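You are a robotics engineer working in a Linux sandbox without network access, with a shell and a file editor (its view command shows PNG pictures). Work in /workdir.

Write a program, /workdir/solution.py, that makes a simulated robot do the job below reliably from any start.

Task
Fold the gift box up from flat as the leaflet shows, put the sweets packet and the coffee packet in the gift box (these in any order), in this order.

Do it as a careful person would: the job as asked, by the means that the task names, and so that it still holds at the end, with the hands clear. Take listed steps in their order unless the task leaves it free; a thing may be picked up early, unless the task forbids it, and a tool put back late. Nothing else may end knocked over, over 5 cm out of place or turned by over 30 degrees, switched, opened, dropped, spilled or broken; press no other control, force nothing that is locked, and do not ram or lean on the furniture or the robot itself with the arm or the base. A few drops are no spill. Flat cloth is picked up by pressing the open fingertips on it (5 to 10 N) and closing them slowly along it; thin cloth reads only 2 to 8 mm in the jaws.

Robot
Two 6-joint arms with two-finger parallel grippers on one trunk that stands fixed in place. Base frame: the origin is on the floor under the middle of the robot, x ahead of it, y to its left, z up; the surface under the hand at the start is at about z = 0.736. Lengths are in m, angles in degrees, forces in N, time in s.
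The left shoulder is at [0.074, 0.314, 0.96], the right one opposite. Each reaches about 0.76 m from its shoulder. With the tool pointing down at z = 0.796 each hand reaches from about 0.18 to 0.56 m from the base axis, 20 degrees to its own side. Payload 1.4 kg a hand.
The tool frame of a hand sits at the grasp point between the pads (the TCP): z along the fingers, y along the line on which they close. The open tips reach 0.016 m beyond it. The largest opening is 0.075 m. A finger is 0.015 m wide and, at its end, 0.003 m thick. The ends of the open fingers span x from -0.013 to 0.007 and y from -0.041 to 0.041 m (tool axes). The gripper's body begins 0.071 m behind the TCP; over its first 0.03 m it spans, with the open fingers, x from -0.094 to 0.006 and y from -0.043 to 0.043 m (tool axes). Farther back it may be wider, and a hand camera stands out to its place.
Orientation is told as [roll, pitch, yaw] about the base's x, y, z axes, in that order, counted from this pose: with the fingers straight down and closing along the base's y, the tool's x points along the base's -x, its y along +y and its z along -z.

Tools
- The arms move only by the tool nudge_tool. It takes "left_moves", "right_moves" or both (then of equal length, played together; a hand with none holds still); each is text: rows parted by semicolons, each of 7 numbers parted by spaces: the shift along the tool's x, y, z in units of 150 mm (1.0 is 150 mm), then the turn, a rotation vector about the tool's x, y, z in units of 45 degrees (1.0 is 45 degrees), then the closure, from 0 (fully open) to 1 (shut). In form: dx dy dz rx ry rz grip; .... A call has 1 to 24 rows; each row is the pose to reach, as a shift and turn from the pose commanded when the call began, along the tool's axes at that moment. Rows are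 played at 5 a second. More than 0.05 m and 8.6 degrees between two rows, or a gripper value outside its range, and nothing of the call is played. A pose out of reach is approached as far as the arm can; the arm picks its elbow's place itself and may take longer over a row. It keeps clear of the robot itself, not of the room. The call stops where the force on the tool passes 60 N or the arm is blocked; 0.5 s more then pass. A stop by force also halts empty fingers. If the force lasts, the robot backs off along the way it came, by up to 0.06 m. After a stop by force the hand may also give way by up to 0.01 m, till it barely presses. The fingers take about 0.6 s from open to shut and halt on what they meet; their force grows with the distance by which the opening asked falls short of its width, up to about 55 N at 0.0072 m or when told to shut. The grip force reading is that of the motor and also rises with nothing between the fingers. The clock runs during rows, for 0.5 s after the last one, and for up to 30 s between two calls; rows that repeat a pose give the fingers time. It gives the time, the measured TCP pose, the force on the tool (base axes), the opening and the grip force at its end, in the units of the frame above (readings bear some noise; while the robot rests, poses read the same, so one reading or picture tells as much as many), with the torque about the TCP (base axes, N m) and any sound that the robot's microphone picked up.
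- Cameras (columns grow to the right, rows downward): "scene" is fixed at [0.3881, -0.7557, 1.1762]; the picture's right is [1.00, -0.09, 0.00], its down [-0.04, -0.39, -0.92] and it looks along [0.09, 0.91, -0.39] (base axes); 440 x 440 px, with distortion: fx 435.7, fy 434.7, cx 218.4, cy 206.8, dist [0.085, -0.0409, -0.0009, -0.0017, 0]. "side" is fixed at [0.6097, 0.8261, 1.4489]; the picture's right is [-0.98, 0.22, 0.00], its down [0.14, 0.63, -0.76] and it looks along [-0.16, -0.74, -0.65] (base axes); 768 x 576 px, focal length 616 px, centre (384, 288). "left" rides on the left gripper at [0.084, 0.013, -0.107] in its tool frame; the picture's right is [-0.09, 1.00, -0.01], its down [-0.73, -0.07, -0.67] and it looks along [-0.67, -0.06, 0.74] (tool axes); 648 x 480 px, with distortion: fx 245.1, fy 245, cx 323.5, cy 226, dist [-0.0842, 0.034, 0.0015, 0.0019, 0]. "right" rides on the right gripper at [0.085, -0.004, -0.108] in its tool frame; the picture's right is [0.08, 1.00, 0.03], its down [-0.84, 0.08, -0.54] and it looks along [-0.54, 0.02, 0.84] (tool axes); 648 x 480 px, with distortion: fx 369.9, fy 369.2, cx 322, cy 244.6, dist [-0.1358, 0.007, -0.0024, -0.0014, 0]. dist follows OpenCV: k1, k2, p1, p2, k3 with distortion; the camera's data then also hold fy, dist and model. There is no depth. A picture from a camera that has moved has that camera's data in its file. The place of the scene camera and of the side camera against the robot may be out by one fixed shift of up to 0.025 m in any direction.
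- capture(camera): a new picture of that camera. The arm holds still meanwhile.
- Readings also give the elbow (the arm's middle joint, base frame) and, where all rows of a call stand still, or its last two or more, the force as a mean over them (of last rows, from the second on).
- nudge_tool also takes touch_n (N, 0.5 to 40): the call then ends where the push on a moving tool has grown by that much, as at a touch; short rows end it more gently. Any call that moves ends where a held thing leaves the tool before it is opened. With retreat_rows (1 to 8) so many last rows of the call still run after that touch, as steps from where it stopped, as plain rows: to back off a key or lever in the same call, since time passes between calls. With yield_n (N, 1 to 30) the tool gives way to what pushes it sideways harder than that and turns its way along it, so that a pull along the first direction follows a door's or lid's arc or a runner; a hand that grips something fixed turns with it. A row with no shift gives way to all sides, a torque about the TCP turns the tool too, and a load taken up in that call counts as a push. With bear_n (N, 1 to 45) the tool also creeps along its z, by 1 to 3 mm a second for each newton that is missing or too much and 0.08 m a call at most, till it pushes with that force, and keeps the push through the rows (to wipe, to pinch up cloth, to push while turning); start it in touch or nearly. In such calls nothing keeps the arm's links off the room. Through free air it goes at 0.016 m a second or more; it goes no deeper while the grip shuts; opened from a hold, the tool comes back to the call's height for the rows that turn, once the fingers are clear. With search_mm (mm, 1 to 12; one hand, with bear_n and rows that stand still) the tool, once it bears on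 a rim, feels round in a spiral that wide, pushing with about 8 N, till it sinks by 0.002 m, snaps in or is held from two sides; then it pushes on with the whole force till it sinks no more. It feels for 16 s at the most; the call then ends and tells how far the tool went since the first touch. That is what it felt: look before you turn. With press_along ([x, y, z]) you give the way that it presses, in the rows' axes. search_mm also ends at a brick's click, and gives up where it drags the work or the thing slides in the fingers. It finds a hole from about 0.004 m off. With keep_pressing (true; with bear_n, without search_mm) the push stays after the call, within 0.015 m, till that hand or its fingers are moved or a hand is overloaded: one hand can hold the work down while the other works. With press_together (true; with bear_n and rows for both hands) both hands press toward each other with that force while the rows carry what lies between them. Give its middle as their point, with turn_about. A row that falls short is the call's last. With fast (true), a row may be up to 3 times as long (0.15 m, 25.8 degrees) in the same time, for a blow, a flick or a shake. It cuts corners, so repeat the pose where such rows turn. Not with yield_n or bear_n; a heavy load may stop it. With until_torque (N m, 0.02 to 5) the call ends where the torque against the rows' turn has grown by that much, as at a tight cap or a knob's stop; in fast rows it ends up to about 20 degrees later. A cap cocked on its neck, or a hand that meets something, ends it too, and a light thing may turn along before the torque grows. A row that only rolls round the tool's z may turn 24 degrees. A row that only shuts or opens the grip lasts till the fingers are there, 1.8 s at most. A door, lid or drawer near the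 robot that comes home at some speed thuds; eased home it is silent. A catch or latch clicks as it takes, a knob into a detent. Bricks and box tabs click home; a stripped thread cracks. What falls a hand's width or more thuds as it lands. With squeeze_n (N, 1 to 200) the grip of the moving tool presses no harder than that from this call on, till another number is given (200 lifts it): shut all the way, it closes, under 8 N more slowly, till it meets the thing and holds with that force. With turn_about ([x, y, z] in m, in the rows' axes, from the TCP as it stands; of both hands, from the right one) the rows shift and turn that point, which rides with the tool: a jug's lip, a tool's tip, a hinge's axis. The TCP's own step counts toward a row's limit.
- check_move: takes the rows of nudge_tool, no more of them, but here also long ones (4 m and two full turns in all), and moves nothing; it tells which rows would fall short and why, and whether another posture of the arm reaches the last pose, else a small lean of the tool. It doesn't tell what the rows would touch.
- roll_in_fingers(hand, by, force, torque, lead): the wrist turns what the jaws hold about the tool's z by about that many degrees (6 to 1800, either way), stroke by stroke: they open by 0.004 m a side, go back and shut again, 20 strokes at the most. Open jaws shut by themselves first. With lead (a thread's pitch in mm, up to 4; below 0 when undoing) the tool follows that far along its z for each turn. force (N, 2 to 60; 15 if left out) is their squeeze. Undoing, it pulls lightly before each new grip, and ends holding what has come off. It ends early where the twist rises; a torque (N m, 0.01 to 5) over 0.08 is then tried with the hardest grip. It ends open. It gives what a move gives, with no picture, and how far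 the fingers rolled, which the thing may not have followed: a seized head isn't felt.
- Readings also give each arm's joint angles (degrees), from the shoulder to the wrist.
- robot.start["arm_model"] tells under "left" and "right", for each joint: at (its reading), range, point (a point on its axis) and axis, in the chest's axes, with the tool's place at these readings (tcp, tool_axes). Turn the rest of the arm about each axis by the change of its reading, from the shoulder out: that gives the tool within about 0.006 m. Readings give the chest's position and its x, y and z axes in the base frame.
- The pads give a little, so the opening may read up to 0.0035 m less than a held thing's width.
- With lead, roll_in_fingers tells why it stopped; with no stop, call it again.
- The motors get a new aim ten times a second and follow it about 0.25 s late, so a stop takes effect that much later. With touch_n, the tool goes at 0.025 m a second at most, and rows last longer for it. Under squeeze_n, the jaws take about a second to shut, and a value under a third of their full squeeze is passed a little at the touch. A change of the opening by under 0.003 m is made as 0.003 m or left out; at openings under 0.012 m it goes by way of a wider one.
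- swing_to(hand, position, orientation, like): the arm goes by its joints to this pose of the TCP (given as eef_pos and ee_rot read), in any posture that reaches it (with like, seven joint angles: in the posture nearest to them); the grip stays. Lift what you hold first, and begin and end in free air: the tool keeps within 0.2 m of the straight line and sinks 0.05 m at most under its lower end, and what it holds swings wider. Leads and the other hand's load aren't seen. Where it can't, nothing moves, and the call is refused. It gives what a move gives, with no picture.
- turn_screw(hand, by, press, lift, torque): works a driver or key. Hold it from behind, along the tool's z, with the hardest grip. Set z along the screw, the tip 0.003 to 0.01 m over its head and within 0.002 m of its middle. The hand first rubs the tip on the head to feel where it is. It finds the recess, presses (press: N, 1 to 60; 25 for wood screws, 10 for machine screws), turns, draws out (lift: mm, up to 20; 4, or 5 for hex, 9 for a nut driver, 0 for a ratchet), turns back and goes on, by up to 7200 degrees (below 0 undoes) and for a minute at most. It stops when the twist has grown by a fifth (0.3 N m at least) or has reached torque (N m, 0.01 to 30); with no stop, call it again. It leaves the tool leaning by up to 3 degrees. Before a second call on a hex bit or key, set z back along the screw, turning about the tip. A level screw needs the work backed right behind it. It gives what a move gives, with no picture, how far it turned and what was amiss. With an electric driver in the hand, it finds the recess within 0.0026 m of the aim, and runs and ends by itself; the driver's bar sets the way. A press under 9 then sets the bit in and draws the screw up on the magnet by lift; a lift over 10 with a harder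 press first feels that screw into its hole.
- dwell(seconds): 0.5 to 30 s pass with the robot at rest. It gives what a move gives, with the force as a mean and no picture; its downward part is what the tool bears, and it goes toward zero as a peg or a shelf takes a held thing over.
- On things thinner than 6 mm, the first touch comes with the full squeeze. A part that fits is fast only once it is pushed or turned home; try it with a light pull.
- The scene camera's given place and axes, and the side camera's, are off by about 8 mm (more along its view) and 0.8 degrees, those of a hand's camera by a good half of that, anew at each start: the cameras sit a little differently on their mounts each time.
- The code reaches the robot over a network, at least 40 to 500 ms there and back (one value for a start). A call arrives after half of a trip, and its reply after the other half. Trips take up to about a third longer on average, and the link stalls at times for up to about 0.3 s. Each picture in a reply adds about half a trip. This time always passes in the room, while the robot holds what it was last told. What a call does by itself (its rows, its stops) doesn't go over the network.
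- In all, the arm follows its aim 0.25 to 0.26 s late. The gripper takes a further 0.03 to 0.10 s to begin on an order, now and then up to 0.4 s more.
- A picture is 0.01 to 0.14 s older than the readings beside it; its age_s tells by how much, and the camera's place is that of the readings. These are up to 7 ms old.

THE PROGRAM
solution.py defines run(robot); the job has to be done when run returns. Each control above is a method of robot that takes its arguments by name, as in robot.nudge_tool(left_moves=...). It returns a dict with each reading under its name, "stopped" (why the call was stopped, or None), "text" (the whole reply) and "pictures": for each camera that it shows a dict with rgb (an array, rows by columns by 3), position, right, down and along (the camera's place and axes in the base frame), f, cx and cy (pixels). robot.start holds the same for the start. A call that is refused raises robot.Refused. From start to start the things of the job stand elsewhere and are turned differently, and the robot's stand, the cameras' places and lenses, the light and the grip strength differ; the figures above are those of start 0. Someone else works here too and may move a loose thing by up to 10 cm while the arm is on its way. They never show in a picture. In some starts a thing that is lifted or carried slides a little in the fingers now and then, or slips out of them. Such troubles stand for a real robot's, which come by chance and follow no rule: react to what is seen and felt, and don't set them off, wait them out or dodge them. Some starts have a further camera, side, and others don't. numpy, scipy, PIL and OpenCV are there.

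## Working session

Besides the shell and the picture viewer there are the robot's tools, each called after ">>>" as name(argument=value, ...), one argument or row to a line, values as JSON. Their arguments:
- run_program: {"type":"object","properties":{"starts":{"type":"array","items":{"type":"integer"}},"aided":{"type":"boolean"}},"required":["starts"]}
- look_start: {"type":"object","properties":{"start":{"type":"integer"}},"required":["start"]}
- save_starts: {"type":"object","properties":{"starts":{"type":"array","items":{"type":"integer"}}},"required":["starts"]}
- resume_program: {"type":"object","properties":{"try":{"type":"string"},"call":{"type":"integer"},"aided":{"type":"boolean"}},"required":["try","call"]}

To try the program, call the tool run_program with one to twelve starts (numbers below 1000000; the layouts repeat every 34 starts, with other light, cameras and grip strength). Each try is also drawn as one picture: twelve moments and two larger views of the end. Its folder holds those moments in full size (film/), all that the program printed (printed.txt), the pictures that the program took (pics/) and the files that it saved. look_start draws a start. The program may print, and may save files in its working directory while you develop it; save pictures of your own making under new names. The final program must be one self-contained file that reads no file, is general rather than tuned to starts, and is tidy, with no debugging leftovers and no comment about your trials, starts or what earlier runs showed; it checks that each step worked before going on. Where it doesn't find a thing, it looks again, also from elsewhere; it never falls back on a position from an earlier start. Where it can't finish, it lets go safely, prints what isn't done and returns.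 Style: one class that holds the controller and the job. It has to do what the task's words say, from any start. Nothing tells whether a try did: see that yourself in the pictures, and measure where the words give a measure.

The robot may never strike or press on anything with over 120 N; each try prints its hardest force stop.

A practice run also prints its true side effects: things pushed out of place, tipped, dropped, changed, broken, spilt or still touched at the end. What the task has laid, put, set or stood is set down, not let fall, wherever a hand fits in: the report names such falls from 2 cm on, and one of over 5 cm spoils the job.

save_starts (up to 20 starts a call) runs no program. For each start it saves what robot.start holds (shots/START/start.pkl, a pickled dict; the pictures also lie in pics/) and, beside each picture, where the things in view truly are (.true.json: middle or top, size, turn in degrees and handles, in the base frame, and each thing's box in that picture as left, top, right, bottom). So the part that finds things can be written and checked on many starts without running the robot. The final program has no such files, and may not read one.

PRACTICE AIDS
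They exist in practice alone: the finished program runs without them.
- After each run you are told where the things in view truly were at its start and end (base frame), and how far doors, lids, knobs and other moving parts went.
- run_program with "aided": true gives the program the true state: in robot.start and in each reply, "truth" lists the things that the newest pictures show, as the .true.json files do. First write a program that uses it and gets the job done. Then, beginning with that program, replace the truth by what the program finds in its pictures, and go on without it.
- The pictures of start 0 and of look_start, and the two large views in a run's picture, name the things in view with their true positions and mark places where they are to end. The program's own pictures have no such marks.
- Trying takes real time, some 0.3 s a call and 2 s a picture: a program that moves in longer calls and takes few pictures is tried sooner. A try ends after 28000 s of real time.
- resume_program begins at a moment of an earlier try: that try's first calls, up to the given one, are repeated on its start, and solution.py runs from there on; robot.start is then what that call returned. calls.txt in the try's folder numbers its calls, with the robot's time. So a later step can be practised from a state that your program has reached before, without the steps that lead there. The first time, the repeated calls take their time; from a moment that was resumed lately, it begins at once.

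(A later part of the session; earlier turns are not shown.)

```bash
cd /workdir && cat src/b_arms.py; awk '{printf "%s:%s%s ", $1, int($2), substr($4,1,1)}' runs/165_start252/calls.txt | cut -c1-3000; ls runs/165_start252/pics/*.png | xargs -n1 basename | tr '\n' ' ' | sed 's/.png//g'; ls dev
```

```text
class GiftBoxPacker:
    """The controller of both arms, the estimate of what lies where, and the job."""

    def __init__(self, robot):
        self.robot = robot
        self.reading = robot.start
        self.arms = {side: self.describe_arm(side) for side in SIDES}
        self.fixed_cameras = [name for name in ("scene", "side") if name in robot.start["pictures"]]
        self.state = np.zeros(len(FIRST_SPREAD))
        self.state[SLOT["table"]] = TABLE_HEIGHT
        self.covariance = np.diag(FIRST_SPREAD ** 2)
        self.whites = {}
        self.doubts = {}
        self.views = []
        self.packets = {}
        self.upright = dict.fromkeys(PACKETS, False)
        self.table_edge = None
        self.holder = None
        self.anchor = None
        self.slips = dict.fromkeys(SIDES, 0)
        self.firmness = dict.fromkeys(PACKETS, LIGHT_GRIP)
        self.carried = None
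        self.packed = set()
        self.clicks = 0
        self.locked = set()
        for side in SIDES:
            self.take_up_reading(side)

    # ---------------------------------------------------------------- kinematics

    def describe_arm(self, side):
        model = self.robot.start["arm_model"][SIDE_NAME[side]]
        picture = self.robot.start["pictures"][SIDE_NAME[side]]
        chest = np.array(self.robot.start["chest position"])
        angles, limits, points, axes = (np.array(model[name], float)[MOVING_JOINTS]
                                        for name in ("at", "range", "point", "axis"))
        camera = pose_from_axes(picture["position"], [picture[name] for name in ("right", "down", "along")])
        return SimpleNamespace(angles=angles, limits=limits.T, points=(points + chest) * 1000, axes=unit(axes),
                               tool=pose_from_axes(model["tcp"] + chest, model["tool_axes"]),
                               camera=inverse(self.read_pose(side)) @ camera,
                               bias=np.zeros(6), trail=np.zeros(6), opening=OPEN)

    def skeleton(self, side, joints):
        """The tool pose at these joint angles, and a point and the axis of each joint."""
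        arm = self.arms[side]
        frame, points, axes = np.eye(4), [], []
        for point, axis, angle in zip(arm.points, arm.axes, joints - arm.angles):
            points.append(carry(frame, point))
            axes.append(frame[:3, :3] @ axis)
            frame = frame @ hinged(point, axis * angle)
        return frame @ arm.tool, points, axes

    def forward(self, side, joints):
        """The tool pose at these joint angles, and the twist of each joint."""
        tool, points, axes = self.skeleton(side, joints)
        return tool, turn_twists(points, axes)

    def backward(self, side, goal, joints, margin=3):
        """The joint angles near the given ones that come closest to a pose, and by how much they miss."""
        low, high = self.arms[side].limits + np.outer((1, -1), (1, 1, 4, 1, 1, 1)) * margin
        joints = np.clip(joints, low, high)
        for _ in range(40):
            tool, twists = self.forward(side, joints)
            error = np.r_[goal[:3, 3] - tool[:3, 3], rot_vector(goal[:3, :3] @ tool[:3, :3].T)]
            slope = np.hstack([twists[:, :3] + np.cross(twists[:, 3:], tool[:3, 3]), twists[:, 3:] / RAD])
            damping = 5e-4 * (1 + length(error) ** 1.5) * np.eye(6)
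            step = np.linalg.solve(slope @ slope.T + damping, slope @ error)
            slope[(joints <= low) & (step < 0) | (joints >= high) & (step > 0)] = 0
            step = np.linalg.solve(slope @ slope.T + damping, slope @ error)
            if np.abs(step).max() < 0.002:
                break
            joints = np.clip(joints + step * min(1, 23 / np.abs(step).max()), low, high)
        return joints, length(error)

    def posture(self, side, goal):
        """Like backward, from the postures in which the arm works over the table."""
        options = []
        for wrist in (0, -90, 90):
            options.append(self.backward(side, goal, np.array([-side * 25, 50, 50, 30, 90, wrist])))
            if options[-1][1] < 0.2:
                break
        return min(options, key=lambda option: option[1])

    def reaches(self, side, *way_points):
        return all(self.posture(side, way_point.pose)[1] < 1 for way_point in way_points)

    def leaning(self, side, turn, places, point=TIP):
        """An orientation, leant outward by as little as lets the hand reach all these places."""
        outward = unit((places[0] - self.arms[side].points[0]) * (1, 1, 0))
        for lean in range(0, 61, 6):
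            leant = rot(lean * np.cross(outward, Z)) @ turn
            if self.reaches(side, *(key(place + 12 * outward, leant, point=point) for place in places)):
                return leant
        raise RuntimeError(f"the {SIDE_NAME[side]} hand does not reach that far")

    def read(self, side, quantity):
        return np.array(self.reading[f"{SIDE_NAME[side]}_{quantity}"], float)

    def read_pose(self, side):
        turn = Rotation.from_euler("xyz", self.read(side, "ee_rot"), degrees=True).as_matrix()
        return pose(self.read(side, "eef_pos") * 1000, turn @ facing(0))

    def read_joints(self, side):
        return self.backward(side, self.read_pose(side), self.read(side, "joint angles")[MOVING_JOINTS], 0)[0]

    def width(self, side):
        return float(self.read(side, "width")) * 1000

    def squeeze(self, side):
        return float(self.read(side, "grasp_force"))

    def offsets(self, side):
        """What has to be added to an arm's joint readings to give the true angles."""
        return self.state[SLOT["offsets", side]]

    def tool(self, side):
        """Where the tool truly is."""
        return self.forward(side, self.read_joints(side) + self.offsets(side))[0]

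    def aim(self, side, **changes):
        """The way point that a hand was last sent to."""
        arm = self.arms[side]
        last = SimpleNamespace(pose=self.forward(side, arm.goal + self.offsets(side))[0],
                               opening=arm.opening, force=arm.force, point=arm.point)
        return changed(last, **changes)

    def last_order(self, side):
        return self.aim(side, pose=self.forward(side, self.arms[side].motors)[0])

    def lag(self, side):
        return carry(self.aim(side).pose, TIP) - carry(self.tool(side), TIP)

    # ---------------------------------------------------------------- motion

    def take_up_reading(self, side):
        """Goes on from where an arm is, when it is not known how far its last order was played."""
        arm = self.arms[side]
        arm.goal = self.read_joints(side)
        arm.motors = arm.goal + arm.bias + 0.7 * arm.trail
        arm.push, arm.force, arm.point = np.zeros(6), 0 * Z, TIP

    def plan(self, side, way_points):
        """Motor aims that lead the joints by their friction and by what the wanted push bends them."""
        arm = changed(self.arms[side])
        reached = self.read_joints(side) + arm.push
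        arm.trail = np.clip(arm.motors - arm.bias - reached, TRAIL_DOWN, TRAIL_UP)
        orders = [self.last_order(side)]
        for way_point in way_points:
            joints, miss = self.backward(side, way_point.pose, arm.goal + self.offsets(side))
            if miss > 20:
                raise RuntimeError(f"a pose is out of the {SIDE_NAME[side]} arm's reach")
            tool, twists = self.forward(side, joints)
            arm.goal = joints - self.offsets(side)
            arm.opening, arm.force, arm.point = way_point.opening, way_point.force, way_point.point
            arm.push = twists @ wrenches(carry(tool, arm.point), arm.force) / STIFFNESS
            arm.push /= max(1, *length(difference(tool, self.forward(side, joints + arm.push)[0])) / LARGEST_LEAD)
            travel = arm.goal + arm.push - reached
            moving = np.abs(travel) > 0.08
            arm.trail = np.where(moving, np.where(travel > 0, TRAIL_UP, TRAIL_DOWN), arm.trail)
            reached = reached + travel * moving
            arm.motors = np.clip(arm.goal + arm.push + arm.trail + arm.bias, *(arm.limits + [[0.6], [-0.6]]))
            orders.append(changed(way_point, pose=self.forward(side, arm.motors)[0]))
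        return arm, orders

    @staticmethod
    def subdivide(paths, step, turn_step, force_step):
        """Cuts the legs of both hands' paths into equally many short pieces."""
        pieces = {side: [] for side in paths}
        for leg in range(max(map(len, paths.values())) - 1):
            legs = {side: (path + path[-1:] * (leg + 2))[leg:leg + 2] for side, path in paths.items()}
            count = max(np.max(length([*difference(start.pose, end.pose), end.force - start.force])
                               / (step, turn_step, force_step)) for start, end in legs.values())
            for (side, (start, end)), share in product(legs.items(), np.linspace(0, 1, int(count) + 2)[1:]):
                pieces[side].append(SimpleNamespace(
                    pose=between(start.pose, end.pose, share),
                    **{name: (1 - share) * getattr(start, name) + share * getattr(end, name)
                       for name in ("opening", "force", "point")}))
        return pieces

    def move_both(self, paths, step=25, turn_step=6, force_step=4, hold=0, free=False, **options):
        """Leads the hands through their way points; a free move teaches what the joints fall short by."""
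        whole = {side: [self.aim(side)] for side in paths}
        for side, path in paths.items():
            for way_point in path:
                kept = way_point.opening is None
                whole[side].append(changed(way_point, opening=whole[side][-1].opening) if kept else way_point)
        before = {side: self.read_joints(side) for side in paths}
        plans = {side: self.plan(side, pieces)
                 for side, pieces in self.subdivide(whole, step, turn_step, force_step).items()}
        self.arms.update({side: arm for side, (arm, _) in plans.items()})
        self.play({side: orders + orders[-1:] * hold for side, (_, orders) in plans.items()}, options)
        for side in paths if free else ():
            arm, joints = self.arms[side], self.read_joints(side)
            arm.bias = arm.bias + 0.7 * np.clip(arm.goal - joints, -1.7, 1.7) * (np.abs(joints - before[side]) > 0.3)

    def play(self, orders, options):
        """Sends motor aims to the robot, the first of each hand being the one that it holds now."""
        rows = {side: orders[side][:1] + pieces for side, pieces in self.subdivide(orders, 48, 8.3, np.inf).items()}
        while max(map(len, rows.values())) > 1:
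            moves = {f"{SIDE_NAME[side]}_moves": "; ".join(self.row_text(path[0], row) for row in path[1:25])
                     for side, path in rows.items()}
            try:
                self.reading = self.listen(self.robot.nudge_tool(**moves, **options))
                trouble = "would meet" in self.reading["text"] and "the robot is in its own way"
            except self.robot.Refused as refusal:
                trouble = f"a move was refused: {refusal}"
            if trouble:
                for side in rows:
                    self.take_up_reading(side)
                raise RuntimeError(trouble)
            if self.reading["stopped"]:
                self.handle_stop(rows)
                break
            rows = {side: path[24:] for side, path in rows.items()}

    def handle_stop(self, rows):
        """A stop takes both arms' aims back. If a flap has merely come off a finger, they are sent again."""
        lost_touch = re.search(r"row (\d+).*left the tool", self.reading["stopped"])
        if not lost_touch or self.carried is not None:
            for side in SIDES:
                self.take_up_reading(side)
                self.arms[side].motors = self.arms[side].goal
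            raise RuntimeError(self.reading["stopped"])
        rest = {side: [self.last_order(side)] for side in SIDES}
        rest.update({side: path[min(int(lost_touch[1]), len(path) - 1):] for side, path in rows.items()})
        self.play({side: [changed(path[0], pose=self.read_pose(side)), *path] for side, path in rest.items()}, {})

    def listen(self, reply):
        self.clicks += reply["text"].partition("heard:")[2].partition("\n")[0].count("click")
        return reply

    @staticmethod
    def row_text(origin, order):
        shift, turn = difference(origin.pose, order.pose)
        numbers = *(shift / 150), *(turn / 45), np.clip(1 - order.opening / OPEN, 0, 1)
        return " ".join(f"{number:.5f}" for number in numbers)

    def move(self, side, *way_points, **options):
        self.move_both({side: way_points}, **options)

    def travel(self, goals):
        """Through free air: the fingertips go straight, the wrists turn as their joints allow."""
        paths = {}
        for side, goal in goals.items():
            joints = self.arms[side].goal + self.offsets(side), self.posture(side, goal.pose)[0]
            tips = carry(self.aim(side).pose, TIP), carry(goal.pose, TIP)
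            paths[side] = [key(tip, self.forward(side, angles)[0][:3, :3], goal.opening)
                           for tip, angles in zip(np.linspace(*tips, 6)[1:-1], np.linspace(*joints, 6)[1:-1])]
            paths[side].append(goal)
        self.move_both(paths, step=40, turn_step=8, hold=1, squeeze_n=200)

    def grip(self, side, opening, **options):
        """Opens or shuts the jaws, and waits until they have come to rest."""
        for _ in range(8):
            before = self.width(side)
            self.move(side, self.aim(side, opening=opening), hold=2, **options)
            if min(abs(self.width(side) - before), abs(self.width(side) - opening)) < 1.5:
                break

    def creep_jaws(self, side, opening):
        """Moves the jaws slowly while the arm stands quite still, and tells how hard they then squeeze."""
        self.arms[side].opening = opening
        self.play({side: [self.last_order(side)] * 4}, {"squeeze_n": 1})
        return self.squeeze(side)

    def rise(self, side, height, **changes):
        """Takes the fingertips straight up to a height over the table, if they are lower."""
        missing = self.table() + height - carry(self.aim(side).pose, TIP)[2]
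        self.move(side, raised(self.aim(side), max(missing, 0), **changes))

    def synchronise(self, side):
        """Gives an arm in free air an absolute aim, which the later relative moves count from."""
        arm = self.arms[side]
        joints = self.read_joints(side)
        goal = self.forward(side, joints)[0]
        angles = Rotation.from_matrix(goal[:3, :3] @ facing(0)).as_euler("xyz", degrees=True)
        try:
            self.reading = self.listen(self.robot.swing_to(
                hand=SIDE_NAME[side], position=(goal[:3, 3] / 1000).tolist(), orientation=angles.tolist()))
        except self.robot.Refused:
            return
        arm.goal, arm.motors, arm.bias = joints, joints, np.zeros(6)

1:0s 2:1s 3:6n 4:6c 5:6c 6:6c 7:6c 8:10n 9:10c 10:10c 11:10c 12:11c 13:14n 14:14c 15:14c 16:15c 17:15c 18:18n 19:18c 20:19c 21:19c 22:19c 23:22n 24:22c 25:22c 26:22c 27:22c 28:28n 29:32n 30:34n 31:34c 32:36n 33:37n 34:39n 35:40n 36:41n 37:42n 38:43n 39:45n 40:46n 41:47n 42:48n 43:50n 44:51n 45:52n 46:54n 47:55n 48:57n 49:58n 50:59n 51:60n 52:62n 53:63n 54:64n 55:65n 56:67n 57:68n 58:69n 59:71n 60:72n 61:73n 62:74n 63:76n 64:78n 65:79n 66:80n 67:81n 68:84n 69:85n 70:86n 71:88n 72:89n 73:89c 74:93n 75:94c 76:94c 77:94c 78:94c 79:98n 80:100n 81:102n 82:106n 83:108n 84:109n 85:112n 86:112c 87:112c 88:112c 89:113c 90:116n 91:119n 92:121n 93:123n 94:125n 95:127n 96:128n 97:134n 98:134n 99:136n 100:137n 101:139n 102:140n 103:143n 104:143c 105:143c 106:144c 107:144c 108:148n 109:151n 110:152n 111:155n 112:157n 113:158n 114:160n 115:165n 116:167n 117:169n 118:170n 119:171n 120:173n 121:176n 122:176c 123:176c 124:176c 125:176c 126:179n 127:182n 128:184n 129:186n 130:188n 131:190n 132:192n 133:198n 134:202n 135:205n 136:206n 137:207n 138:208n 139:211n 140:211c 141:212c 142:212c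 143:212c 144:216n 145:219n 146:220n 147:224n 148:226n 149:227n 150:230n 151:230c 152:230c 153:230c 154:230c 155:234n 156:237n 157:239n 158:241n 159:243n 160:244n 161:246n 162:252n 163:256n 164:259n 165:260n 166:261n 167:263n 168:266n 169:266c 170:266c 171:266c 172:267c 173:270n 174:273n 175:275n 176:277n 177:279n 178:281n 179:283n 180:289n 181:291n 182:293n 183:294n 184:296n 185:297n 186:300n 187:300c 188:300c 189:301c 190:301c 191:304n 192:307n 193:309n 194:311n 195:313n 196:314n 197:317n 198:322n 199:326n 200:328n 201:329n 202:331n 203:332n 204:335n 205:335c 206:335c 207:336c 208:336c 209:340n 210:343n 211:345n 212:347n 213:349n 214:350n 215:351n 216:357n 217:358n 218:359n 219:360n 220:361n 221:363n 222:366n 223:366c 224:366c 225:366c 226:367c 227:369n 228:372n 229:374n 230:376n 231:379n 232:380n 233:382n 234:387n 235:389n 236:391n 237:393n 238:394n 239:395n 240:398n 241:398c 242:399c 243:399c 244:399c 245:402n 246:405n 247:407n 248:409n 249:411n 250:412n 251:414n 252:420n 253:424n 254:427n 255:428n 256:429n 257:430n 258:433n 259:434c 260:434c 261:434c 262:434c 263:438n 264:441n 265:443n 266:445n 267:447n 268:449n 269:451n 270:456n 271:461n 272:464n 273:465n 274:466n 275:468n 276:471n 277:471c 278:471c 279:471c 280:472c 281:476n 282:478n 283:480n 284:482n 285:484n 286:486n 287:488n 288:493n 289:496n 290:498n 291:499n 292:500n 293:502n 294:505n 295:505c 296:505c 297:505c 298:505c 299:508n 300:511n 301:513n 302:515n 303:517n 304:519n 305:520n 306:525n 307:528n 308:528s 309:529s 310:531n 311:532c 312:532c 313:532c 314:532c 315:538n 316:541n 317:543n 318:545n 319:547n 320:549n 321:550n 322:556n 323:557n 324:558n 325:560n 326:561n 327:562n 328:565n 329:565c 330:565c 331:566c 332:566c 333:569n 334:572n 335:573n 336:576n 337:578n 338:579n 339:581n 340:587n 341:589n 342:590n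 343:591n 344:592n 345:594n 346:597n 347:597c 348:597c 349:597c 350:598c 351:602n 352:603n 353:605n 354:607n 355:610n
000_left 000_right 000_scene 000_side 005_scene 006_side 007_left 008_right 010_scene 011_side 012_left 013_right 015_scene 016_side 017_left 018_right 020_scene 021_side 022_left 023_right 025_scene 026_side 027_left 028_right 034_right 085_right 088_scene 089_side 090_left 091_right 101_scene 102_side 103_left 104_right 123_scene 124_side 125_left 126_right 144_scene 145_side 146_left 147_right 165_scene 166_side 167_left 168_right 177_scene 178_side 179_left 180_right 197_scene 198_side 199_left 200_right 217_scene 218_side 219_left 220_right 237_scene 238_side 239_left 240_right 256_scene 257_side 258_left 259_right 275_scene 276_side 277_left 278_right 294_scene 295_side 296_left 297_right 313_scene 314_side 315_left 316_right 332_scene 333_side 334_left 335_right 349_scene 350_side 351_left 352_right 368_scene 369_side 370_left 371_right 387_scene 388_side 389_left 390_right 406_scene 407_side 408_left 409_right 417_scene 418_side 419_left 420_right 436_scene 437_side 438_left 439_right 454_scene 455_side 456_left 457_right 471_scene 472_side 473_left 474_right 489_scene 490_side 491_left 492_right 507_scene 508_side 509_left 510_right 525_scene 526_side 527_left 528_right 543_scene 544_side 545_left 546_right 561_scene 562_side 563_left 564_right 579_scene 580_side 581_left 582_right 590_scene 591_side 592_left 593_right 608_scene 609_side 610_left 611_right 626_scene 627_side 628_left 629_right __pycache__
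build.sh
calexp.py
calls.sh
cfg.py
cmpcol.py
coll.npy
coll.py
cop.py
ctl.py
devrun.py
dry.py
dry2.py
ed.py
edge.py
ev.py
exp.py
exp2h.py
faces.py
final.sh
gaps.py
gl.py
held.py
inbox.py
l.sh
lab.py
last.sh
lg.sh
lib.py
lk.py
ortho.py
pall.py
pcol.py
peek.py
pk.py
pp.py
prog.py
pry.py
raw.py
res.py
rolls.py
show.py
sol_dev.py
sol_old_steps.py
sol_steps.py
steps.py
steps_040.py
steps_a.py
strokes.py
sum.py
survey.py
vis.py
wedges.py
```

```bash
cd /workdir && sed -n 1,175p src/e_fold.py; cat dev/build.sh dev/cfg.py dev/final.sh; cat dev/pp.py; cat dev/pry.py
```

```text
    # ---------------------------------------------------------------- the long walls

    def at(self, place, turn, opening=None, force=(0, 0, 0), point=TIP):
        """A way point given in the box frame."""
        box = self.on_table(self.place())
        return key(carry(box, place), box[:3, :3] @ turn, opening, box[:3, :3] @ force, point)

    def prying(self, side, wall, roll, width=68, effort=0):
        """A way point with one fingertip on the floor and the other rolled up with the wall's edge."""
        return self.at((wall * (WALL_CREASE + WALL_HEIGHT - width), side * 45, CARD),
                       rot(-wall * roll * Y) @ across(side, 0), 45, (-wall * 14 * effort, 0, -36 - 20 * effort),
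                       fingertip(-side * wall, width))

    def land_beside_edge(self, side, wall, margin, tilt):
        """Sets one fingertip on the table against a flat wall's edge, and then the other on the floor."""
        edge = WALL_CREASE + WALL_HEIGHT * cos(self.angle("wall", wall))

        def beside(gap, lean, push, press):
            return self.at((wall * (edge + gap), side * 45, 0), rot(wall * lean * Y) @ across(side, 0), OPEN,
                           (-wall * push, 0, -press), fingertip(side * wall, OPEN))

        landed = beside(margin, 6, 0, 3)
        self.travel({side: raised(landed, 70)})
        self.move(side, raised(landed, 10), step=10, free=True)
        self.move(side, landed, beside(-3, 6, 2, 3), step=4, hold=1)
        self.note("slid", side)
        self.move(side, changed(beside(0, tilt, 0, 35), point=TIP), step=4, force_step=6, hold=1)
        self.note("tilt", side)

    def break_crease(self, side, wall):
        """Lifts a flat wall a little: one finger pins the floor, the other bears on the edge and rolls up."""
        margin, tilt, effort = PRIES[sum(self.slips.values()) % len(PRIES)]
        before = self.angle("wall", wall)
        self.slips[side] += 1
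        self.land_beside_edge(side, wall, margin, tilt)
        self.doubt([("wall", wall)], [15], range(0, 60, 2))
        self.move(side, self.aim(side, opening=45), hold=3, squeeze_n=16)
        self.note("pre", side)
        rolls = [self.prying(side, wall, roll, self.width(side), effort)
                 for roll in np.r_[0:10:2, np.linspace(10, 30, int(8 + 18 * effort))]]
        self.move(side, *rolls[:3], force_step=6)
        self.note("sq", side)
        self.move(side, *rolls[3:], hold=15, squeeze_n=19 + 6 * effort)
        self.note("roll", side)
        self.move(side, changed(self.prying(side, wall, 16, self.width(side)), force=-15 * Z), force_step=6)
        self.grip(side, OPEN)
        self.move(side, raised(self.aim(side), 3), force_step=8)
        self.look()
        if self.angle("wall", wall) > before + 3:
            self.slips[side] -= 1

    @staticmethod
    def wall_span(angle, depth):
        """The opening at which the jaws just hold a wall; below 82 degrees it lies slantwise in them."""
        slant = np.maximum(0, 82 - angle)
        return CARD / cos(slant) + depth * tan(slant)

    def astride(self, side, wall, angle, depth=26, slack=(0, 0), lowest=None, press=0):
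        """A way point with the jaws round a wall's edge: shut, or with slack outside and inside it."""
        lean = rot(wall * (90 - max(angle, 82)) * Y)
        turn = lean @ across(side)
        width = min(OPEN, self.wall_span(angle, depth) + sum(slack))
        crease = wall * WALL_CREASE, side * 60, CARD / 2
        edge = crease + rot(wall * (90 - angle) * Y) @ (wall * CARD / 2, 0, WALL_HEIGHT)
        place = edge + lean @ (wall * (slack[0] - width / 2), 0, -depth)
        if lowest is not None:
            place += lean[:, 2] * (lowest - place[2] + np.abs(turn[2, :2]) @ (6, width / 2 + 3.3)) / lean[2, 2]
        return self.at(place, turn, width if any(slack) else 0, -press * Z)

    def wedge_up(self, side, wall):
        """Shuts the jaws on a slanting wall, which sets it upright, and creases it beyond that."""
        angle = self.angle("wall", wall)
        depth = min(30, WALL_HEIGHT * sin(angle) - 2)
        around = self.astride(side, wall, angle, depth, (12, 15), lowest=1)
        self.travel({side: raised(around, 70)})
        self.doubt([("wall", wall)], [60], range(0, 110, 3))
        self.move(side, raised(around, 9), step=12, free=True)
        self.move(side, around, self.astride(side, wall, angle, depth, (-4, 28), lowest=1), step=5, hold=2)
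        self.note("down", side)
        self.state[SLOT["box"]] -= 3 * wall * rot(self.place()[2] * Z) @ X
        self.move(side, self.astride(side, wall, angle, depth, lowest=1), hold=4, squeeze_n=30)
        self.note("sq", side)
        angles = np.arange(angle, 82, 0.25)
        rows = np.cumsum(np.maximum(-np.gradient(self.wall_span(angles, depth)) / 2, 0.25 / 4))
        self.move(side, *(self.astride(side, wall, passed, depth)
                          for passed in np.interp(np.arange(1, rows[-1] + 1), rows, angles)), hold=2)
        self.note("up", side)
        self.move(side, *(self.astride(side, wall, passed, depth, press=5) for passed in np.linspace(82, 114, 7)),
                  hold=14, squeeze_n=60)
        self.note("114", side)
        if not 1 < self.width(side) < 8:
            self.slips[side] += 1
            raise RuntimeError("the wall has slipped out of the jaws")
        self.move(side, *(self.astride(side, wall, passed, depth) for passed in np.linspace(110, 88, 5)))
        for_other_wall = self.station(side * self.sideways(), 105 if wall == FAR else 70)
        self.draw_box(side, wall, self.station() if self.stands(-wall) else for_other_wall, depth)
        self.note("drawn", side)
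        self.grip(side, 40)
        self.look()

    def draw_box(self, side, wall, goal, depth=26):
        """Draws the box to a place by the wall in the jaws; it is turned near the robot."""
        start = self.place()
        turning = abs(sin(start[2]))
        midway = goal[0] - 30 * turning, goal[1] + (side * 100 - goal[1]) * turning, start[2]
        path = []
        for place in np.linspace(midway, goal, 2 + int(abs(start[2]) / 8)):
            self.state[SLOT["box"]] = place
            path.append(self.astride(side, wall, 88, depth))
        self.move(side, *path, step=15)

    def stands(self, wall):
        return self.angle("wall", wall) > 42

    def turn_frame_round(self):
        """The blank is the same from both ends, so its frame may be taken either way round."""
        self.state[SLOT["box"][2]] -= np.copysign(180, self.place()[2])
        for wall, angle in [(wall, self.angle("wall", -wall)) for wall in WALLS]:
            self.assume(("wall", wall), angle, 1)

    def strain(self, side, wall):
        """How awkward it is for a hand to raise a wall where the blank lies now."""
        ends = [self.prying(side, wall, roll) for roll in (-6, 32)]
        ends += [self.astride(side, wall, angle, 14) for angle in (15, 118)]
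        if self.stands(wall) or not self.reaches(side, *ends):
            return np.inf
        spot = ends[0].pose[:2, 3]
        stretch = abs(length(spot - self.arms[side].points[0, :2]) - 380)
        too_near = max(0, max(290, self.table_edge + 10 + 0.18 * abs(spot[1])) - spot[0])
        begun = self.angle("wall", wall) > 6
        return stretch + 4 * too_near + 1.5 * abs(self.place()[2]) + 45 * self.slips[side] - 200 * begun

    def raise_wall(self):
        """Takes the handiest of the long walls a step further."""
        options = []
        for turned in (True, False):
            self.turn_frame_round()
            options += [(self.strain(side, wall), turned, side, wall) for side, wall in product(SIDES, WALLS)]
        strain, turned, side, wall = min(options)
        if np.isinf(strain) or self.place()[0] < min(self.table_edge + 40, self.station()[0] - 25):
            self.shift_blank()
            return
        if turned:
            self.turn_frame_round()
        self.note(f"{WALL_NAME[wall]} {strain:.0f} {turned}", side)
        self.stand_aside(-side)
        if self.angle("wall", wall) < np.interp(sum(self.slips.values()), (1, 2, 16), (11, 18, 11)):
            self.break_crease(side, wall)
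        else:
            self.wedge_up(side, wall)

    def hold(self, side, wall, y=0):
        """Has one hand hold the box down at its station by a wall, which it keeps upright."""
        if self.holder != (side, wall):
            self.release()
            angle = self.angle("wall", wall)
            around = self.astride(side, wall, angle, slack=(24, 18))
            self.travel({side: raised(around, 55)})
            self.doubt([("wall", wall)], [88], range(30, 120, 3))
            self.move(side, around, free=True)
            self.move(side, self.astride(side, wall, angle), hold=4, squeeze_n=50)
            self.move(side, *(self.astride(side, wall, passed) for passed in np.linspace(angle, 88, 8)))
            self.note("pinched", side)
            self.holder = side, wall
        elif length(self.place() - self.station(y)) < 15 and self.width(side) > 1:
            return
        if not 1 < self.width(side) < 8:
            raise RuntimeError("the wall is not in the jaws")
        self.draw_box(side, wall, self.station(y))
        self.move(side, self.astride(side, wall, 88, press=8), hold=1)
        self.look()

    def follow_holder(self):
        """The held box has moved as far as the hand that holds it."""
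        self.state[SLOT["box"][:2]] = self.anchor + carry(self.tool(self.holder[0]), TIP)[:2]
#!/bin/bash
cd /workdir; cat src/[a-z]_*.py > dev/prog.py; python3 -c "import ast;ast.parse(open('dev/prog.py').read())"
NOSIDE=lambda n:False
TRUTH=False
STOP='fold_ends'
SNAP=()
EXP='wr1'
GO_ON=False
DEC=1
POS='sweets'
#!/bin/bash
# builds the standalone solution.py
cd /workdir; dev/build.sh; grep -v '^\s*self\.note(' dev/prog.py > solution.py; python3 -c "import ast;ast.parse(open('solution.py').read())"; python3 -m pyflakes solution.py 2>/dev/null; wc -l solution.py; awk 'length>120{print FILENAME":"FNR": "length}' solution.py
"""pp.py COLS RUN:n RUN:n ... montage of pics"""
import sys,cv2,glob,numpy as np
n=int(sys.argv[1]); T=[]
for a in sys.argv[2:]:
    run,k=a.split(':')
    for j in k.split(','):
        f=glob.glob(f'/workdir/runs/{run}/pics/{int(j):03d}_*.png')[0]; im=cv2.resize(cv2.imread(f),(1600//n,1200//n),interpolation=cv2.INTER_AREA); cv2.putText(im,f.split('/')[-1],(4,16),0,0.55,(0,255,255),2); T.append(im)
T+=[T[0]*0]*(-len(T)%n); cv2.imwrite('/workdir/tmp/m.png',np.vstack([np.hstack(T[i:i+n]) for i in range(0,len(T),n)]))
import sys,re,glob
for f in sorted(glob.glob(f'/workdir/runs/{sys.argv[1]}/log.txt')):
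    o=f'{f[14:17]}_{f[23:-8]}'; s=1; wait=False
    for l in open(f):
        m=re.match(r'  \d+\[(\w+)([^]]*)\].* m\[(-?\d+).*\|(.) \[(-?\d+).* F(\S+) w(\d+(?: g\d+)?)',l); W=re.search(r'W\[(-?\d+),(-?\d+)',l)
        if l.startswith('look') and wait: o+=f">{W[1+(s>0)]})"; wait=False
        if not m: continue
        t=m[1]
        if t=='slid': s=1 if int(m[5])>0 else -1; o+=f" {m[4]}{'NF'[s>0]}(m{int(m[3])*s}"; wait=True
        if t in('tilt','pre'): o+=' '+m[2].strip().replace(' ',':')
        if t in('pre','sq'): o+=f" w{m[7]}"
        if t in('sq','roll'): o+=f" F{sum(v*v for v in eval(m[6]))**.5:.0f}"
        if t=='roll': o+=f" w{m[7]} m{int(m[3])*s} a{W[1+(s>0)]}"
        if t=='down': s=1 if int(m[5])>0 else -1; o+=f" wedge({W[1+(s>0)]}"; wait=True
        if t=='dragged': o+=' drag'
    if len(o)>9: print(o)
```

```bash
cd /workdir && cat dev/devrun.py | head -150
```

```text
"""logging / resuming subclass"""
import sys,os,pickle,copy,time,glob,importlib,traceback,builtins
sys.path.insert(0,'/workdir/dev')
import prog
from prog import *
import cfg
I=lambda v:str(np.round(v).astype(int).tolist()).replace(' ','')
ORDER=[('wall',-1),('wall',1)]+[c for s in SIDES for c in(('ear',-1,s),('ear',1,s),('outer',s),('top',s),('inner',s))]
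def fmt(a):
    g=lambda i,j:','.join('-' if a.get(c) is None else f'{a[c]:.{cfg.DEC if c[0] in ("outer","top","inner") and a[c]>30 else 0}f}' for c in ORDER[i:j]).replace('-0','0')
    return f"W[{g(0,2)}] L[{g(2,4)}|{g(4,7)}] R[{g(7,9)}|{g(9,12)}]".replace('|0,0,0','').replace(' L[0,0]','').replace(' R[0,0]','')
class Spy:
    def __init__(s,robot,dev): s._r=robot; s._d=dev; s.start=robot.start; s.Refused=robot.Refused
    def __getattr__(s,n):
        def f(**k):
            r=getattr(s._r,n)(**k); s._d.heard(r); return r
        return f
class Dev(GiftBoxPacker):
    def __init__(s,robot):
        s.f=open('log.txt','a'); s.th={}; s.names={}; s.fresh=set(); s.stage=0; s.nlook=0; s.t0=time.time(); s.states=[]
        prog.print=lambda *a:s.log('PRINT',*a)
        if robot.start['time']>0.05:
            S=pickle.load(open('/workdir/tmp/state.pkl','rb')); s.carried=None; s.upright=dict.fromkeys(PACKETS,False); s.slips=dict.fromkeys(SIDES,0); s.__dict__.update(S); s.robot=Spy(robot,s); s.views=[]; s.log('resumed',S['reading']['time'],robot.start['time'])
        else:
            super().__init__(Spy(robot,s))
        n=int(os.getcwd().rsplit('start',1)[1]) if 'start' in os.getcwd() else 0
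        if cfg.NOSIDE(n): s.fixed_cameras=['scene']
        s.log('cams',s.fixed_cameras); s.heard(robot.start)
    def log(s,*a): print(*a,file=s.f); s.f.flush()
    def heard(s,r):
        if 'truth' in r:
            s.fresh={t['name'] for t in r['truth']}; s.th.update({t['name']:t for t in r['truth']})
        for l in r['text'].split('\n'):
            if not l.startswith(('left_','right_','chest','time','left joints','right joints','taken','stops so far')): s.log('   !!',l[:200])
    def true_place(s):
        t=s.th['gift box']; y0=s.place()[2]; y=t['yaw']-90; a,c='gift box left outer wall','gift box right outer wall'
        if a in s.fresh and c in s.fresh:
            d=np.array(s.th[a]['pivot'])-s.th[c]['pivot']; y=np.degrees(np.arctan2(d[1],d[0]))-90
        return np.array([t['centre'][0]*1e3,t['centre'][1]*1e3,(y-y0+90)%180-90+y0])
    def true_angles(s):
        B=inverse(s.on_table(s.true_place())); o={}
        for n,t in s.th.items():
            if 'now' not in t: continue
            if n in s.fresh:
                x,y=(int(v) for v in np.sign(carry(B,np.array(t['pivot'])*1e3)[:2]))
                s.names[n]=('ear',x,y) if 'ear' in n else ('outer',y) if 'outer' in n else ('top',y) if 'top' in n else ('inner',y) if 'inner' in n else ('wall',x)
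            if n in s.names: o[s.names[n]]=t['now']
        return o
    def note(s,tag,side):
        if tag=='stride':
            s.strides=getattr(s,'strides',[])+[f"{s.width(side):.1f}"+(f"@{s.squeeze(side):.1f}" if s.squeeze(side)>0.5 else '')]; return
        if tag=='gripped': s.log('ALL',*s.strides); s.log('STRIDES',len(s.strides),*s.strides[-7:],'W',[t['size'][1] for n,t in sorted(s.th.items()) if 'packet' in n]); s.strides=[]
        if tag in('tilt','pre'):
            force,torque=(s.read(side,n)@s.read_pose(side)[:3,:3] for n in('force','wrist_torque'))
            wall=np.sign(carry(inverse(s.on_table(s.place()))@s.tool(side),TIP)[0])
            tag+=f" c{side*wall*(1000*torque-np.cross(TIP,force))[0]/min(force[2],-10):.0f}"
        s.keep(tag,False); o=f"  {len(s.states)-1}[{tag}] {s.reading['time']:.0f}s "; B=s.on_table(s.place())
        if 'gift box' in s.th: o+=f"m{I(s.true_place()+s.err-s.place())}"+(f" tilt{s.th['gift box']['tilt']}" if s.th['gift box']['tilt'] else '')+' '+fmt(s.true_angles())
        if s.carried is not None or tag=='gripped': o=o.split(' m[')[0]+' '+' '.join(f"{n[0]}{I(np.array(t['centre'])*1e3-s.table()*Z)}t{t['tilt']}" for n,t in s.th.items() if 'packet' in n)
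        s.log(o+f" |{SIDE_NAME[side][0]} {I(carry(inverse(B)@s.tool(side),s.arms[side].point))} lag{I(s.lag(side))} F{I(s.read(side,'force'))} w{s.width(side):.0f} g{s.read(side,'grasp_force'):.1f}")
        if tag in cfg.SNAP: s.robot.capture(camera=s.fixed_cameras[-1])
    def view(s,name,picture):
        v=super().view(name,picture); v.pic={**picture,'rgb':cv2.imencode('.png',picture['rgb'])[1]}
        v.arm=copy.deepcopy(s.arms.get(name)); return v
    def snapshot(s):
        d={k:v for k,v in vars(s).items() if k not in('robot','f','views','states','t0','grasp','note','seat_tabs')}; d['reading']={k:v for k,v in s.reading.items() if k!='pictures'}; return copy.deepcopy(d)
    def record(s,kind,views,args,snap):
        s.nlook+=1; pickle.dump(dict(kind=kind,snap=snap,args=args,pics=[(v.name,v.pic,v.arm) for v in views]),open(f'look{s.nlook:03d}.pkl','wb'))
    def locate_box(s,*a,**k):
        s.record('box',s.views,(a,k),s.snapshot()); q=super().locate_box(*a,**k); o=f"look{s.nlook} {s.reading['time']:.0f}s q{q:.2f} {I(s.place())} {fmt({c:s.angle(*c) for c in ORDER})}"
        if 'gift box' in s.th:
            s.err=s.place()-s.true_place(); T=s.true_angles(); o+=f" err{I(s.err)} z{s.table()-s.th['gift box']['foot_top_z'][0]*1e3:.0f}"
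            if max([abs(s.angle(*c)-v) for c,v in T.items()]+[0])>4: o+=' TRUE '+fmt(T)
            if cfg.TRUTH:
                for c,v in T.items(): s.state[SLOT[c]]=v
                q=1
        s.log(o); return q
    def perr(s,name):
        t=s.th.get(name+' packet')
        if not t: return ''
        d=s.packets[name]-[t['centre'][0]*1e3,t['centre'][1]*1e3,t['yaw']]; d[2]=(d[2]+90)%180-90; return f'err{I(d)}'+(f" tilt{t['tilt']}" if t['tilt'] else '')
    def locate_packet(s,name,views,*a):
        s.record('packet',views,(name,a),s.snapshot()); o=super().locate_packet(name,views,*a); s.scores=getattr(s,'scores',[])[-2:]+[round(o[1]/len(views),2)]; return o
    def find_packet(s,name,**k): super().find_packet(name,**k); s.log(f'find{s.nlook}',name,I(s.packets[name]),s.scores,s.perr(name))
    def look_under_hand(s,name,side):
        o=super().look_under_hand(name,side); s.log(f'under{s.nlook}',name,I(s.packets[name]),s.scores[-1],s.perr(name)); return o
    def note_table_edge(s): super().note_table_edge(); s.log('edge',round(s.table_edge),'offsets',*[s.offsets(h).round(1) for h in SIDES],*[I(s.state[SLOT['mount',h]][:3]) for h in SIDES])
    def keep(s,goal,say=True):
        f=open('states.pkl','ab'); pickle.dump(s.snapshot(),f); f.close(); s.states.append(goal)
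        if say: s.log(f'== {len(s.states)-1} {goal}')
    def achieve(s,goal,done,action,*a):
        def act():
            s.keep(goal)
            if s.states.count(goal)>(16 if 'rais' in goal or 'packing' in goal else 2 if 'roll' in goal else 4): raise KeyError('dev limit')
            action()
        return super().achieve(goal,done,act,*a)
    def work(s):
        names=['prepare','make_room','raise_walls','fold_ears','fold_ends','pack_packets']
        try:
            if cfg.EXP:
                import exp; getattr(exp,cfg.EXP)(s)
                if not cfg.GO_ON: return
            while s.stage<len(names):
                getattr(s,names[s.stage])(); s.stage+=1
                if names[s.stage-1]==cfg.STOP: s.keep('end'); break
            s.log('DONE')
        except RuntimeError as e: s.log('GAVE UP',e); s.let_go()
        except KeyError as e: s.log('GAVE UP',e)
        except Exception: s.log(traceback.format_exc()[-900:])
        s.log(f"time {s.reading['time']:.0f} real {time.time()-s.t0:.0f} cpu {time.process_time():.0f}")
```

```bash
cd /workdir
sed -i "s/^STOP=.*/STOP='raise_walls'/; s/^EXP=.*/EXP=None/" dev/cfg.py; cat dev/cfg.py; cat dev/sol_dev.py; cat dev/res.py; dev/build.sh && cp dev/sol_dev.py solution.py; python3 dev/pp.py 4 165_start252:124,125,126,123,145,146,147,144,199,200,219,220
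```

```text
NOSIDE=lambda n:False
TRUTH=False
STOP='raise_walls'
SNAP=()
EXP=None
GO_ON=False
DEC=1
POS='sweets'
import sys; sys.path.insert(0,'/workdir/dev')
from devrun import Dev
def run(robot):
    Dev(robot).work()
"""res.py RUN K: prepare resuming from snapshot K"""
import sys,pickle; sys.path.insert(0,'/workdir/dev')
run,k=sys.argv[1],int(sys.argv[2]); f=open(f'/workdir/runs/{run}/states.pkl','rb'); S=pickle.load(f)
if isinstance(S,list): S=S[k][1]
else:
    for _ in range(k): S=pickle.load(f)
pickle.dump(S,open('/workdir/tmp/state.pkl','wb')); t=S['reading']['time']
L=[l.split() for l in open(f'/workdir/runs/{run}/calls.txt') if l[0].isdigit()]
print('time',t,[l for l in L if abs(float(l[1])-t)<0.35 and 'capture' not in l])
```

View /workdir/tmp/m.png

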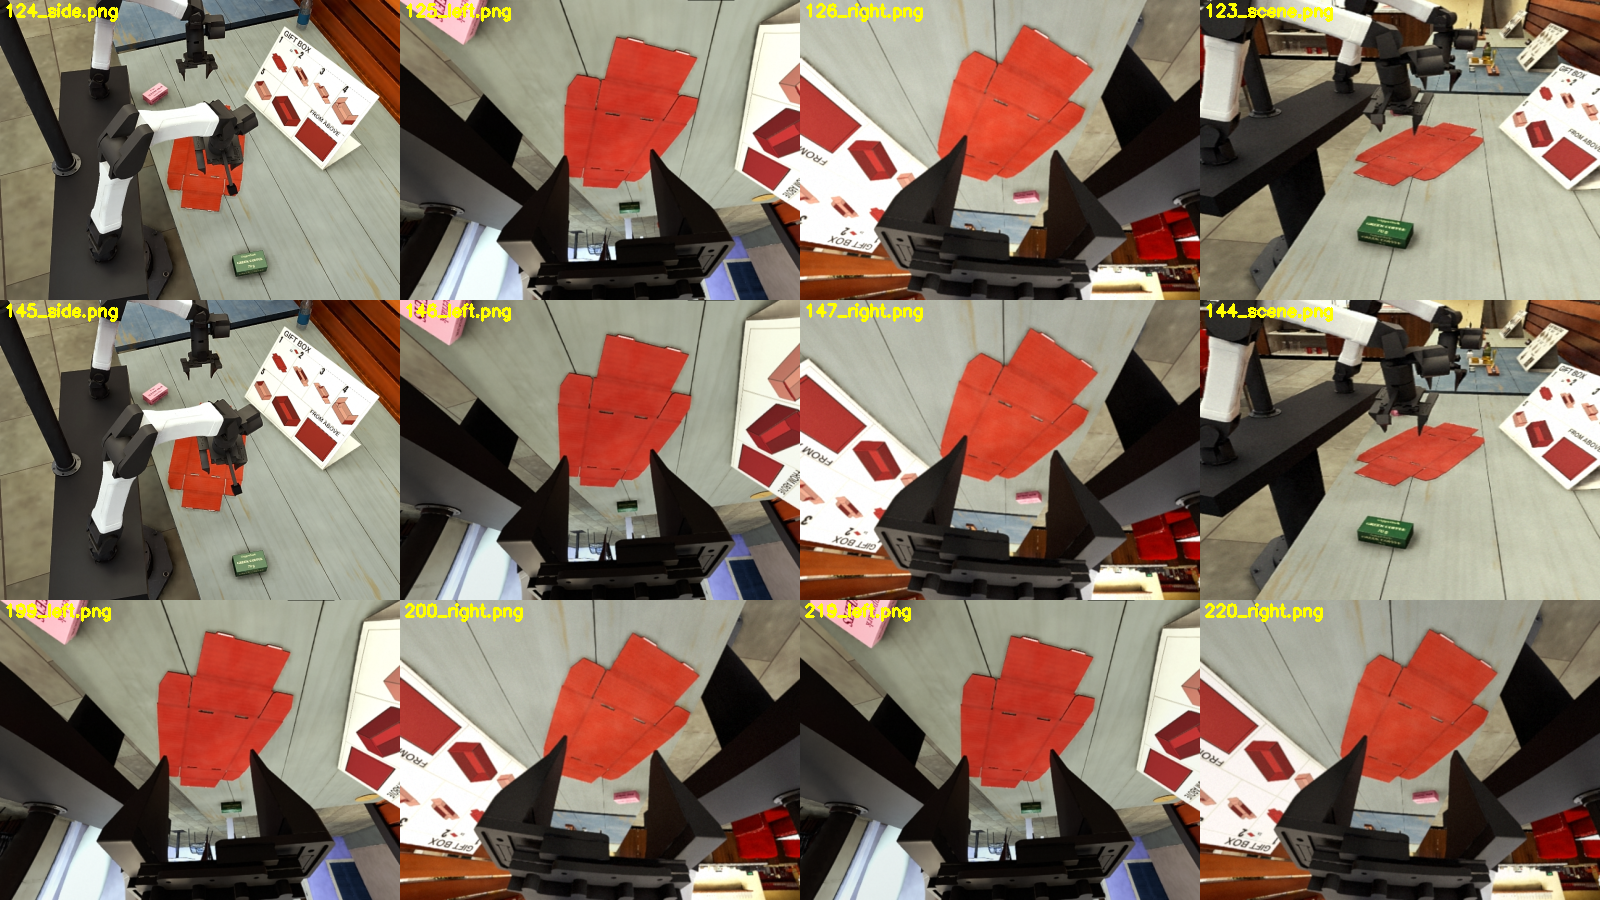

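>>> run_program(
  starts=[252],
  aided=true,
)

```text
start 252: the program ran to its end; ended at 603 s after 349 calls; force stops 0; side effects: none; picture: runs/166_start252/film.png
truly, at the start (base frame, m): gift box middle [0.437, 0.045, 0.75], turned -106.0 degrees; sweets packet middle [0.256, 0.36, 0.763], turned -143.0 degrees; gift box inside top [0.441, 0.044, 0.752], turned -106.0 degrees; coffee packet middle [0.495, -0.343, 0.766], turned -29.0 degrees; gift box left front ear middle [0.383, 0.201, 0.75], turned to 0.0 degrees (shut 90.0, open 0.0); gift box front wall middle [0.345, 0.071, 0.75], turned to 0.0 degrees (shut 90.0, open 0.0); gift box left outer wall middle [0.474, 0.178, 0.75], turned to 0.0 degrees (shut 90.0, open 0.0); gift box left wall top middle [0.483, 0.209, 0.75], turned to 0.0 degrees (shut 90.0, open 0.0); gift box left inner wall middle [0.492, 0.24, 0.75], turned to 0.0 degrees (shut 90.0, open 0.0); gift box left back ear middle [0.564, 0.15, 0.75], turned to 0.0 degrees (shut 90.0, open 0.0); gift box right front ear middle [0.31, -0.059, 0.75], turned to 0.0 degrees (shut 90.0, open 0.0); gift box back wall middle [0.529, 0.02, 0.75], turned to 0.0 degrees (shut 90.0, open 0.0); gift box right outer wall middle [0.4, -0.087, 0.75], turned to 0.0 degrees (shut 90.0, open 0.0); gift box right inner wall middle [0.383, -0.149, 0.75], turned to 0.0 degrees (shut 90.0, open 0.0); gift box right wall top middle [0.391, -0.118, 0.75], turned to 0.0 degrees (shut 90.0, open 0.0); gift box right back ear middle [0.492, -0.11, 0.75], turned to 0.0 degrees (shut 90.0, open 0.0)
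truly, at the end (base frame, m): gift box middle [0.408, 0.043, 0.75], turned -92.0 degrees; sweets packet middle [0.256, 0.36, 0.763], turned -143.0 degrees; gift box inside top [0.412, 0.043, 0.752], turned -92.0 degrees; coffee packet middle [0.45, -0.366, 0.766], turned 1.0 degrees; gift box right inner wall middle [0.402, -0.159, 0.75], turned to 0.0 degrees (shut 90.0, open 0.0); gift box right wall top middle [0.403, -0.127, 0.75], turned to 0.0 degrees (shut 90.0, open 0.0); gift box right front ear middle [0.325, -0.09, 0.775], turned to 1.0 degrees (shut 90.0, open 0.0); gift box left inner wall middle [0.414, 0.244, 0.75], turned to -0.0 degrees (shut 90.0, open 0.0); gift box left front ear middle [0.333, 0.18, 0.775], turned to 0.8 degrees (shut 90.0, open 0.0); gift box right outer wall middle [0.404, -0.095, 0.75], turned to -0.0 degrees (shut 90.0, open 0.0); gift box left wall top middle [0.413, 0.213, 0.75], turned to 0.0 degrees (shut 90.0, open 0.0); gift box left outer wall middle [0.412, 0.18, 0.75], turned to 0.0 degrees (shut 90.0, open 0.0); gift box right back ear middle [0.499, -0.095, 0.751], turned to 0.1 degrees (shut 90.0, open 0.0); gift box left back ear middle [0.506, 0.175, 0.751], turned to 0.0 degrees (shut 90.0, open 0.0); gift box front wall middle [0.328, 0.045, 0.776], turned to 61.2 degrees (shut 90.0, open 0.0); gift box back wall middle [0.504, 0.04, 0.751], turned to 0.7 degrees (shut 90.0, open 0.0)
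truly, parts that move: gift box left front ear turns from 90 (shut) to 0 (open) degrees: 0 at the start, 0 to 0.8 on the way, 0.8 at the end; gift box front wall turns from 90 (shut) to 0 (open) degrees: 0 at the start, 0 to 110.5 on the way, 61.2 at the end; gift box left outer wall turns from 90 (shut) to 0 (open) degrees: 0 at the start, 0 to 2.2 on the way, 0 at the end; gift box left wall top turns from 90 (shut) to 0 (open) degrees: 0 at the start, 0 to 0 on the way, 0 at the end; gift box left inner wall turns from 90 (shut) to 0 (open) degrees: 0 at the start, 0 to 0 on the way, -0 at the end; gift box left back ear turns from 90 (shut) to 0 (open) degrees: 0 at the start, 0 to 0.1 on the way, 0 at the end; gift box right front ear turns from 90 (shut) to 0 (open) degrees: 0 at the start, 0 to 1.2 on the way, 1 at the end; gift box back wall turns from 90 (shut) to 0 (open) degrees: 0 at the start, -0.1 to 6.8 on the way, 0.7 at the end
```

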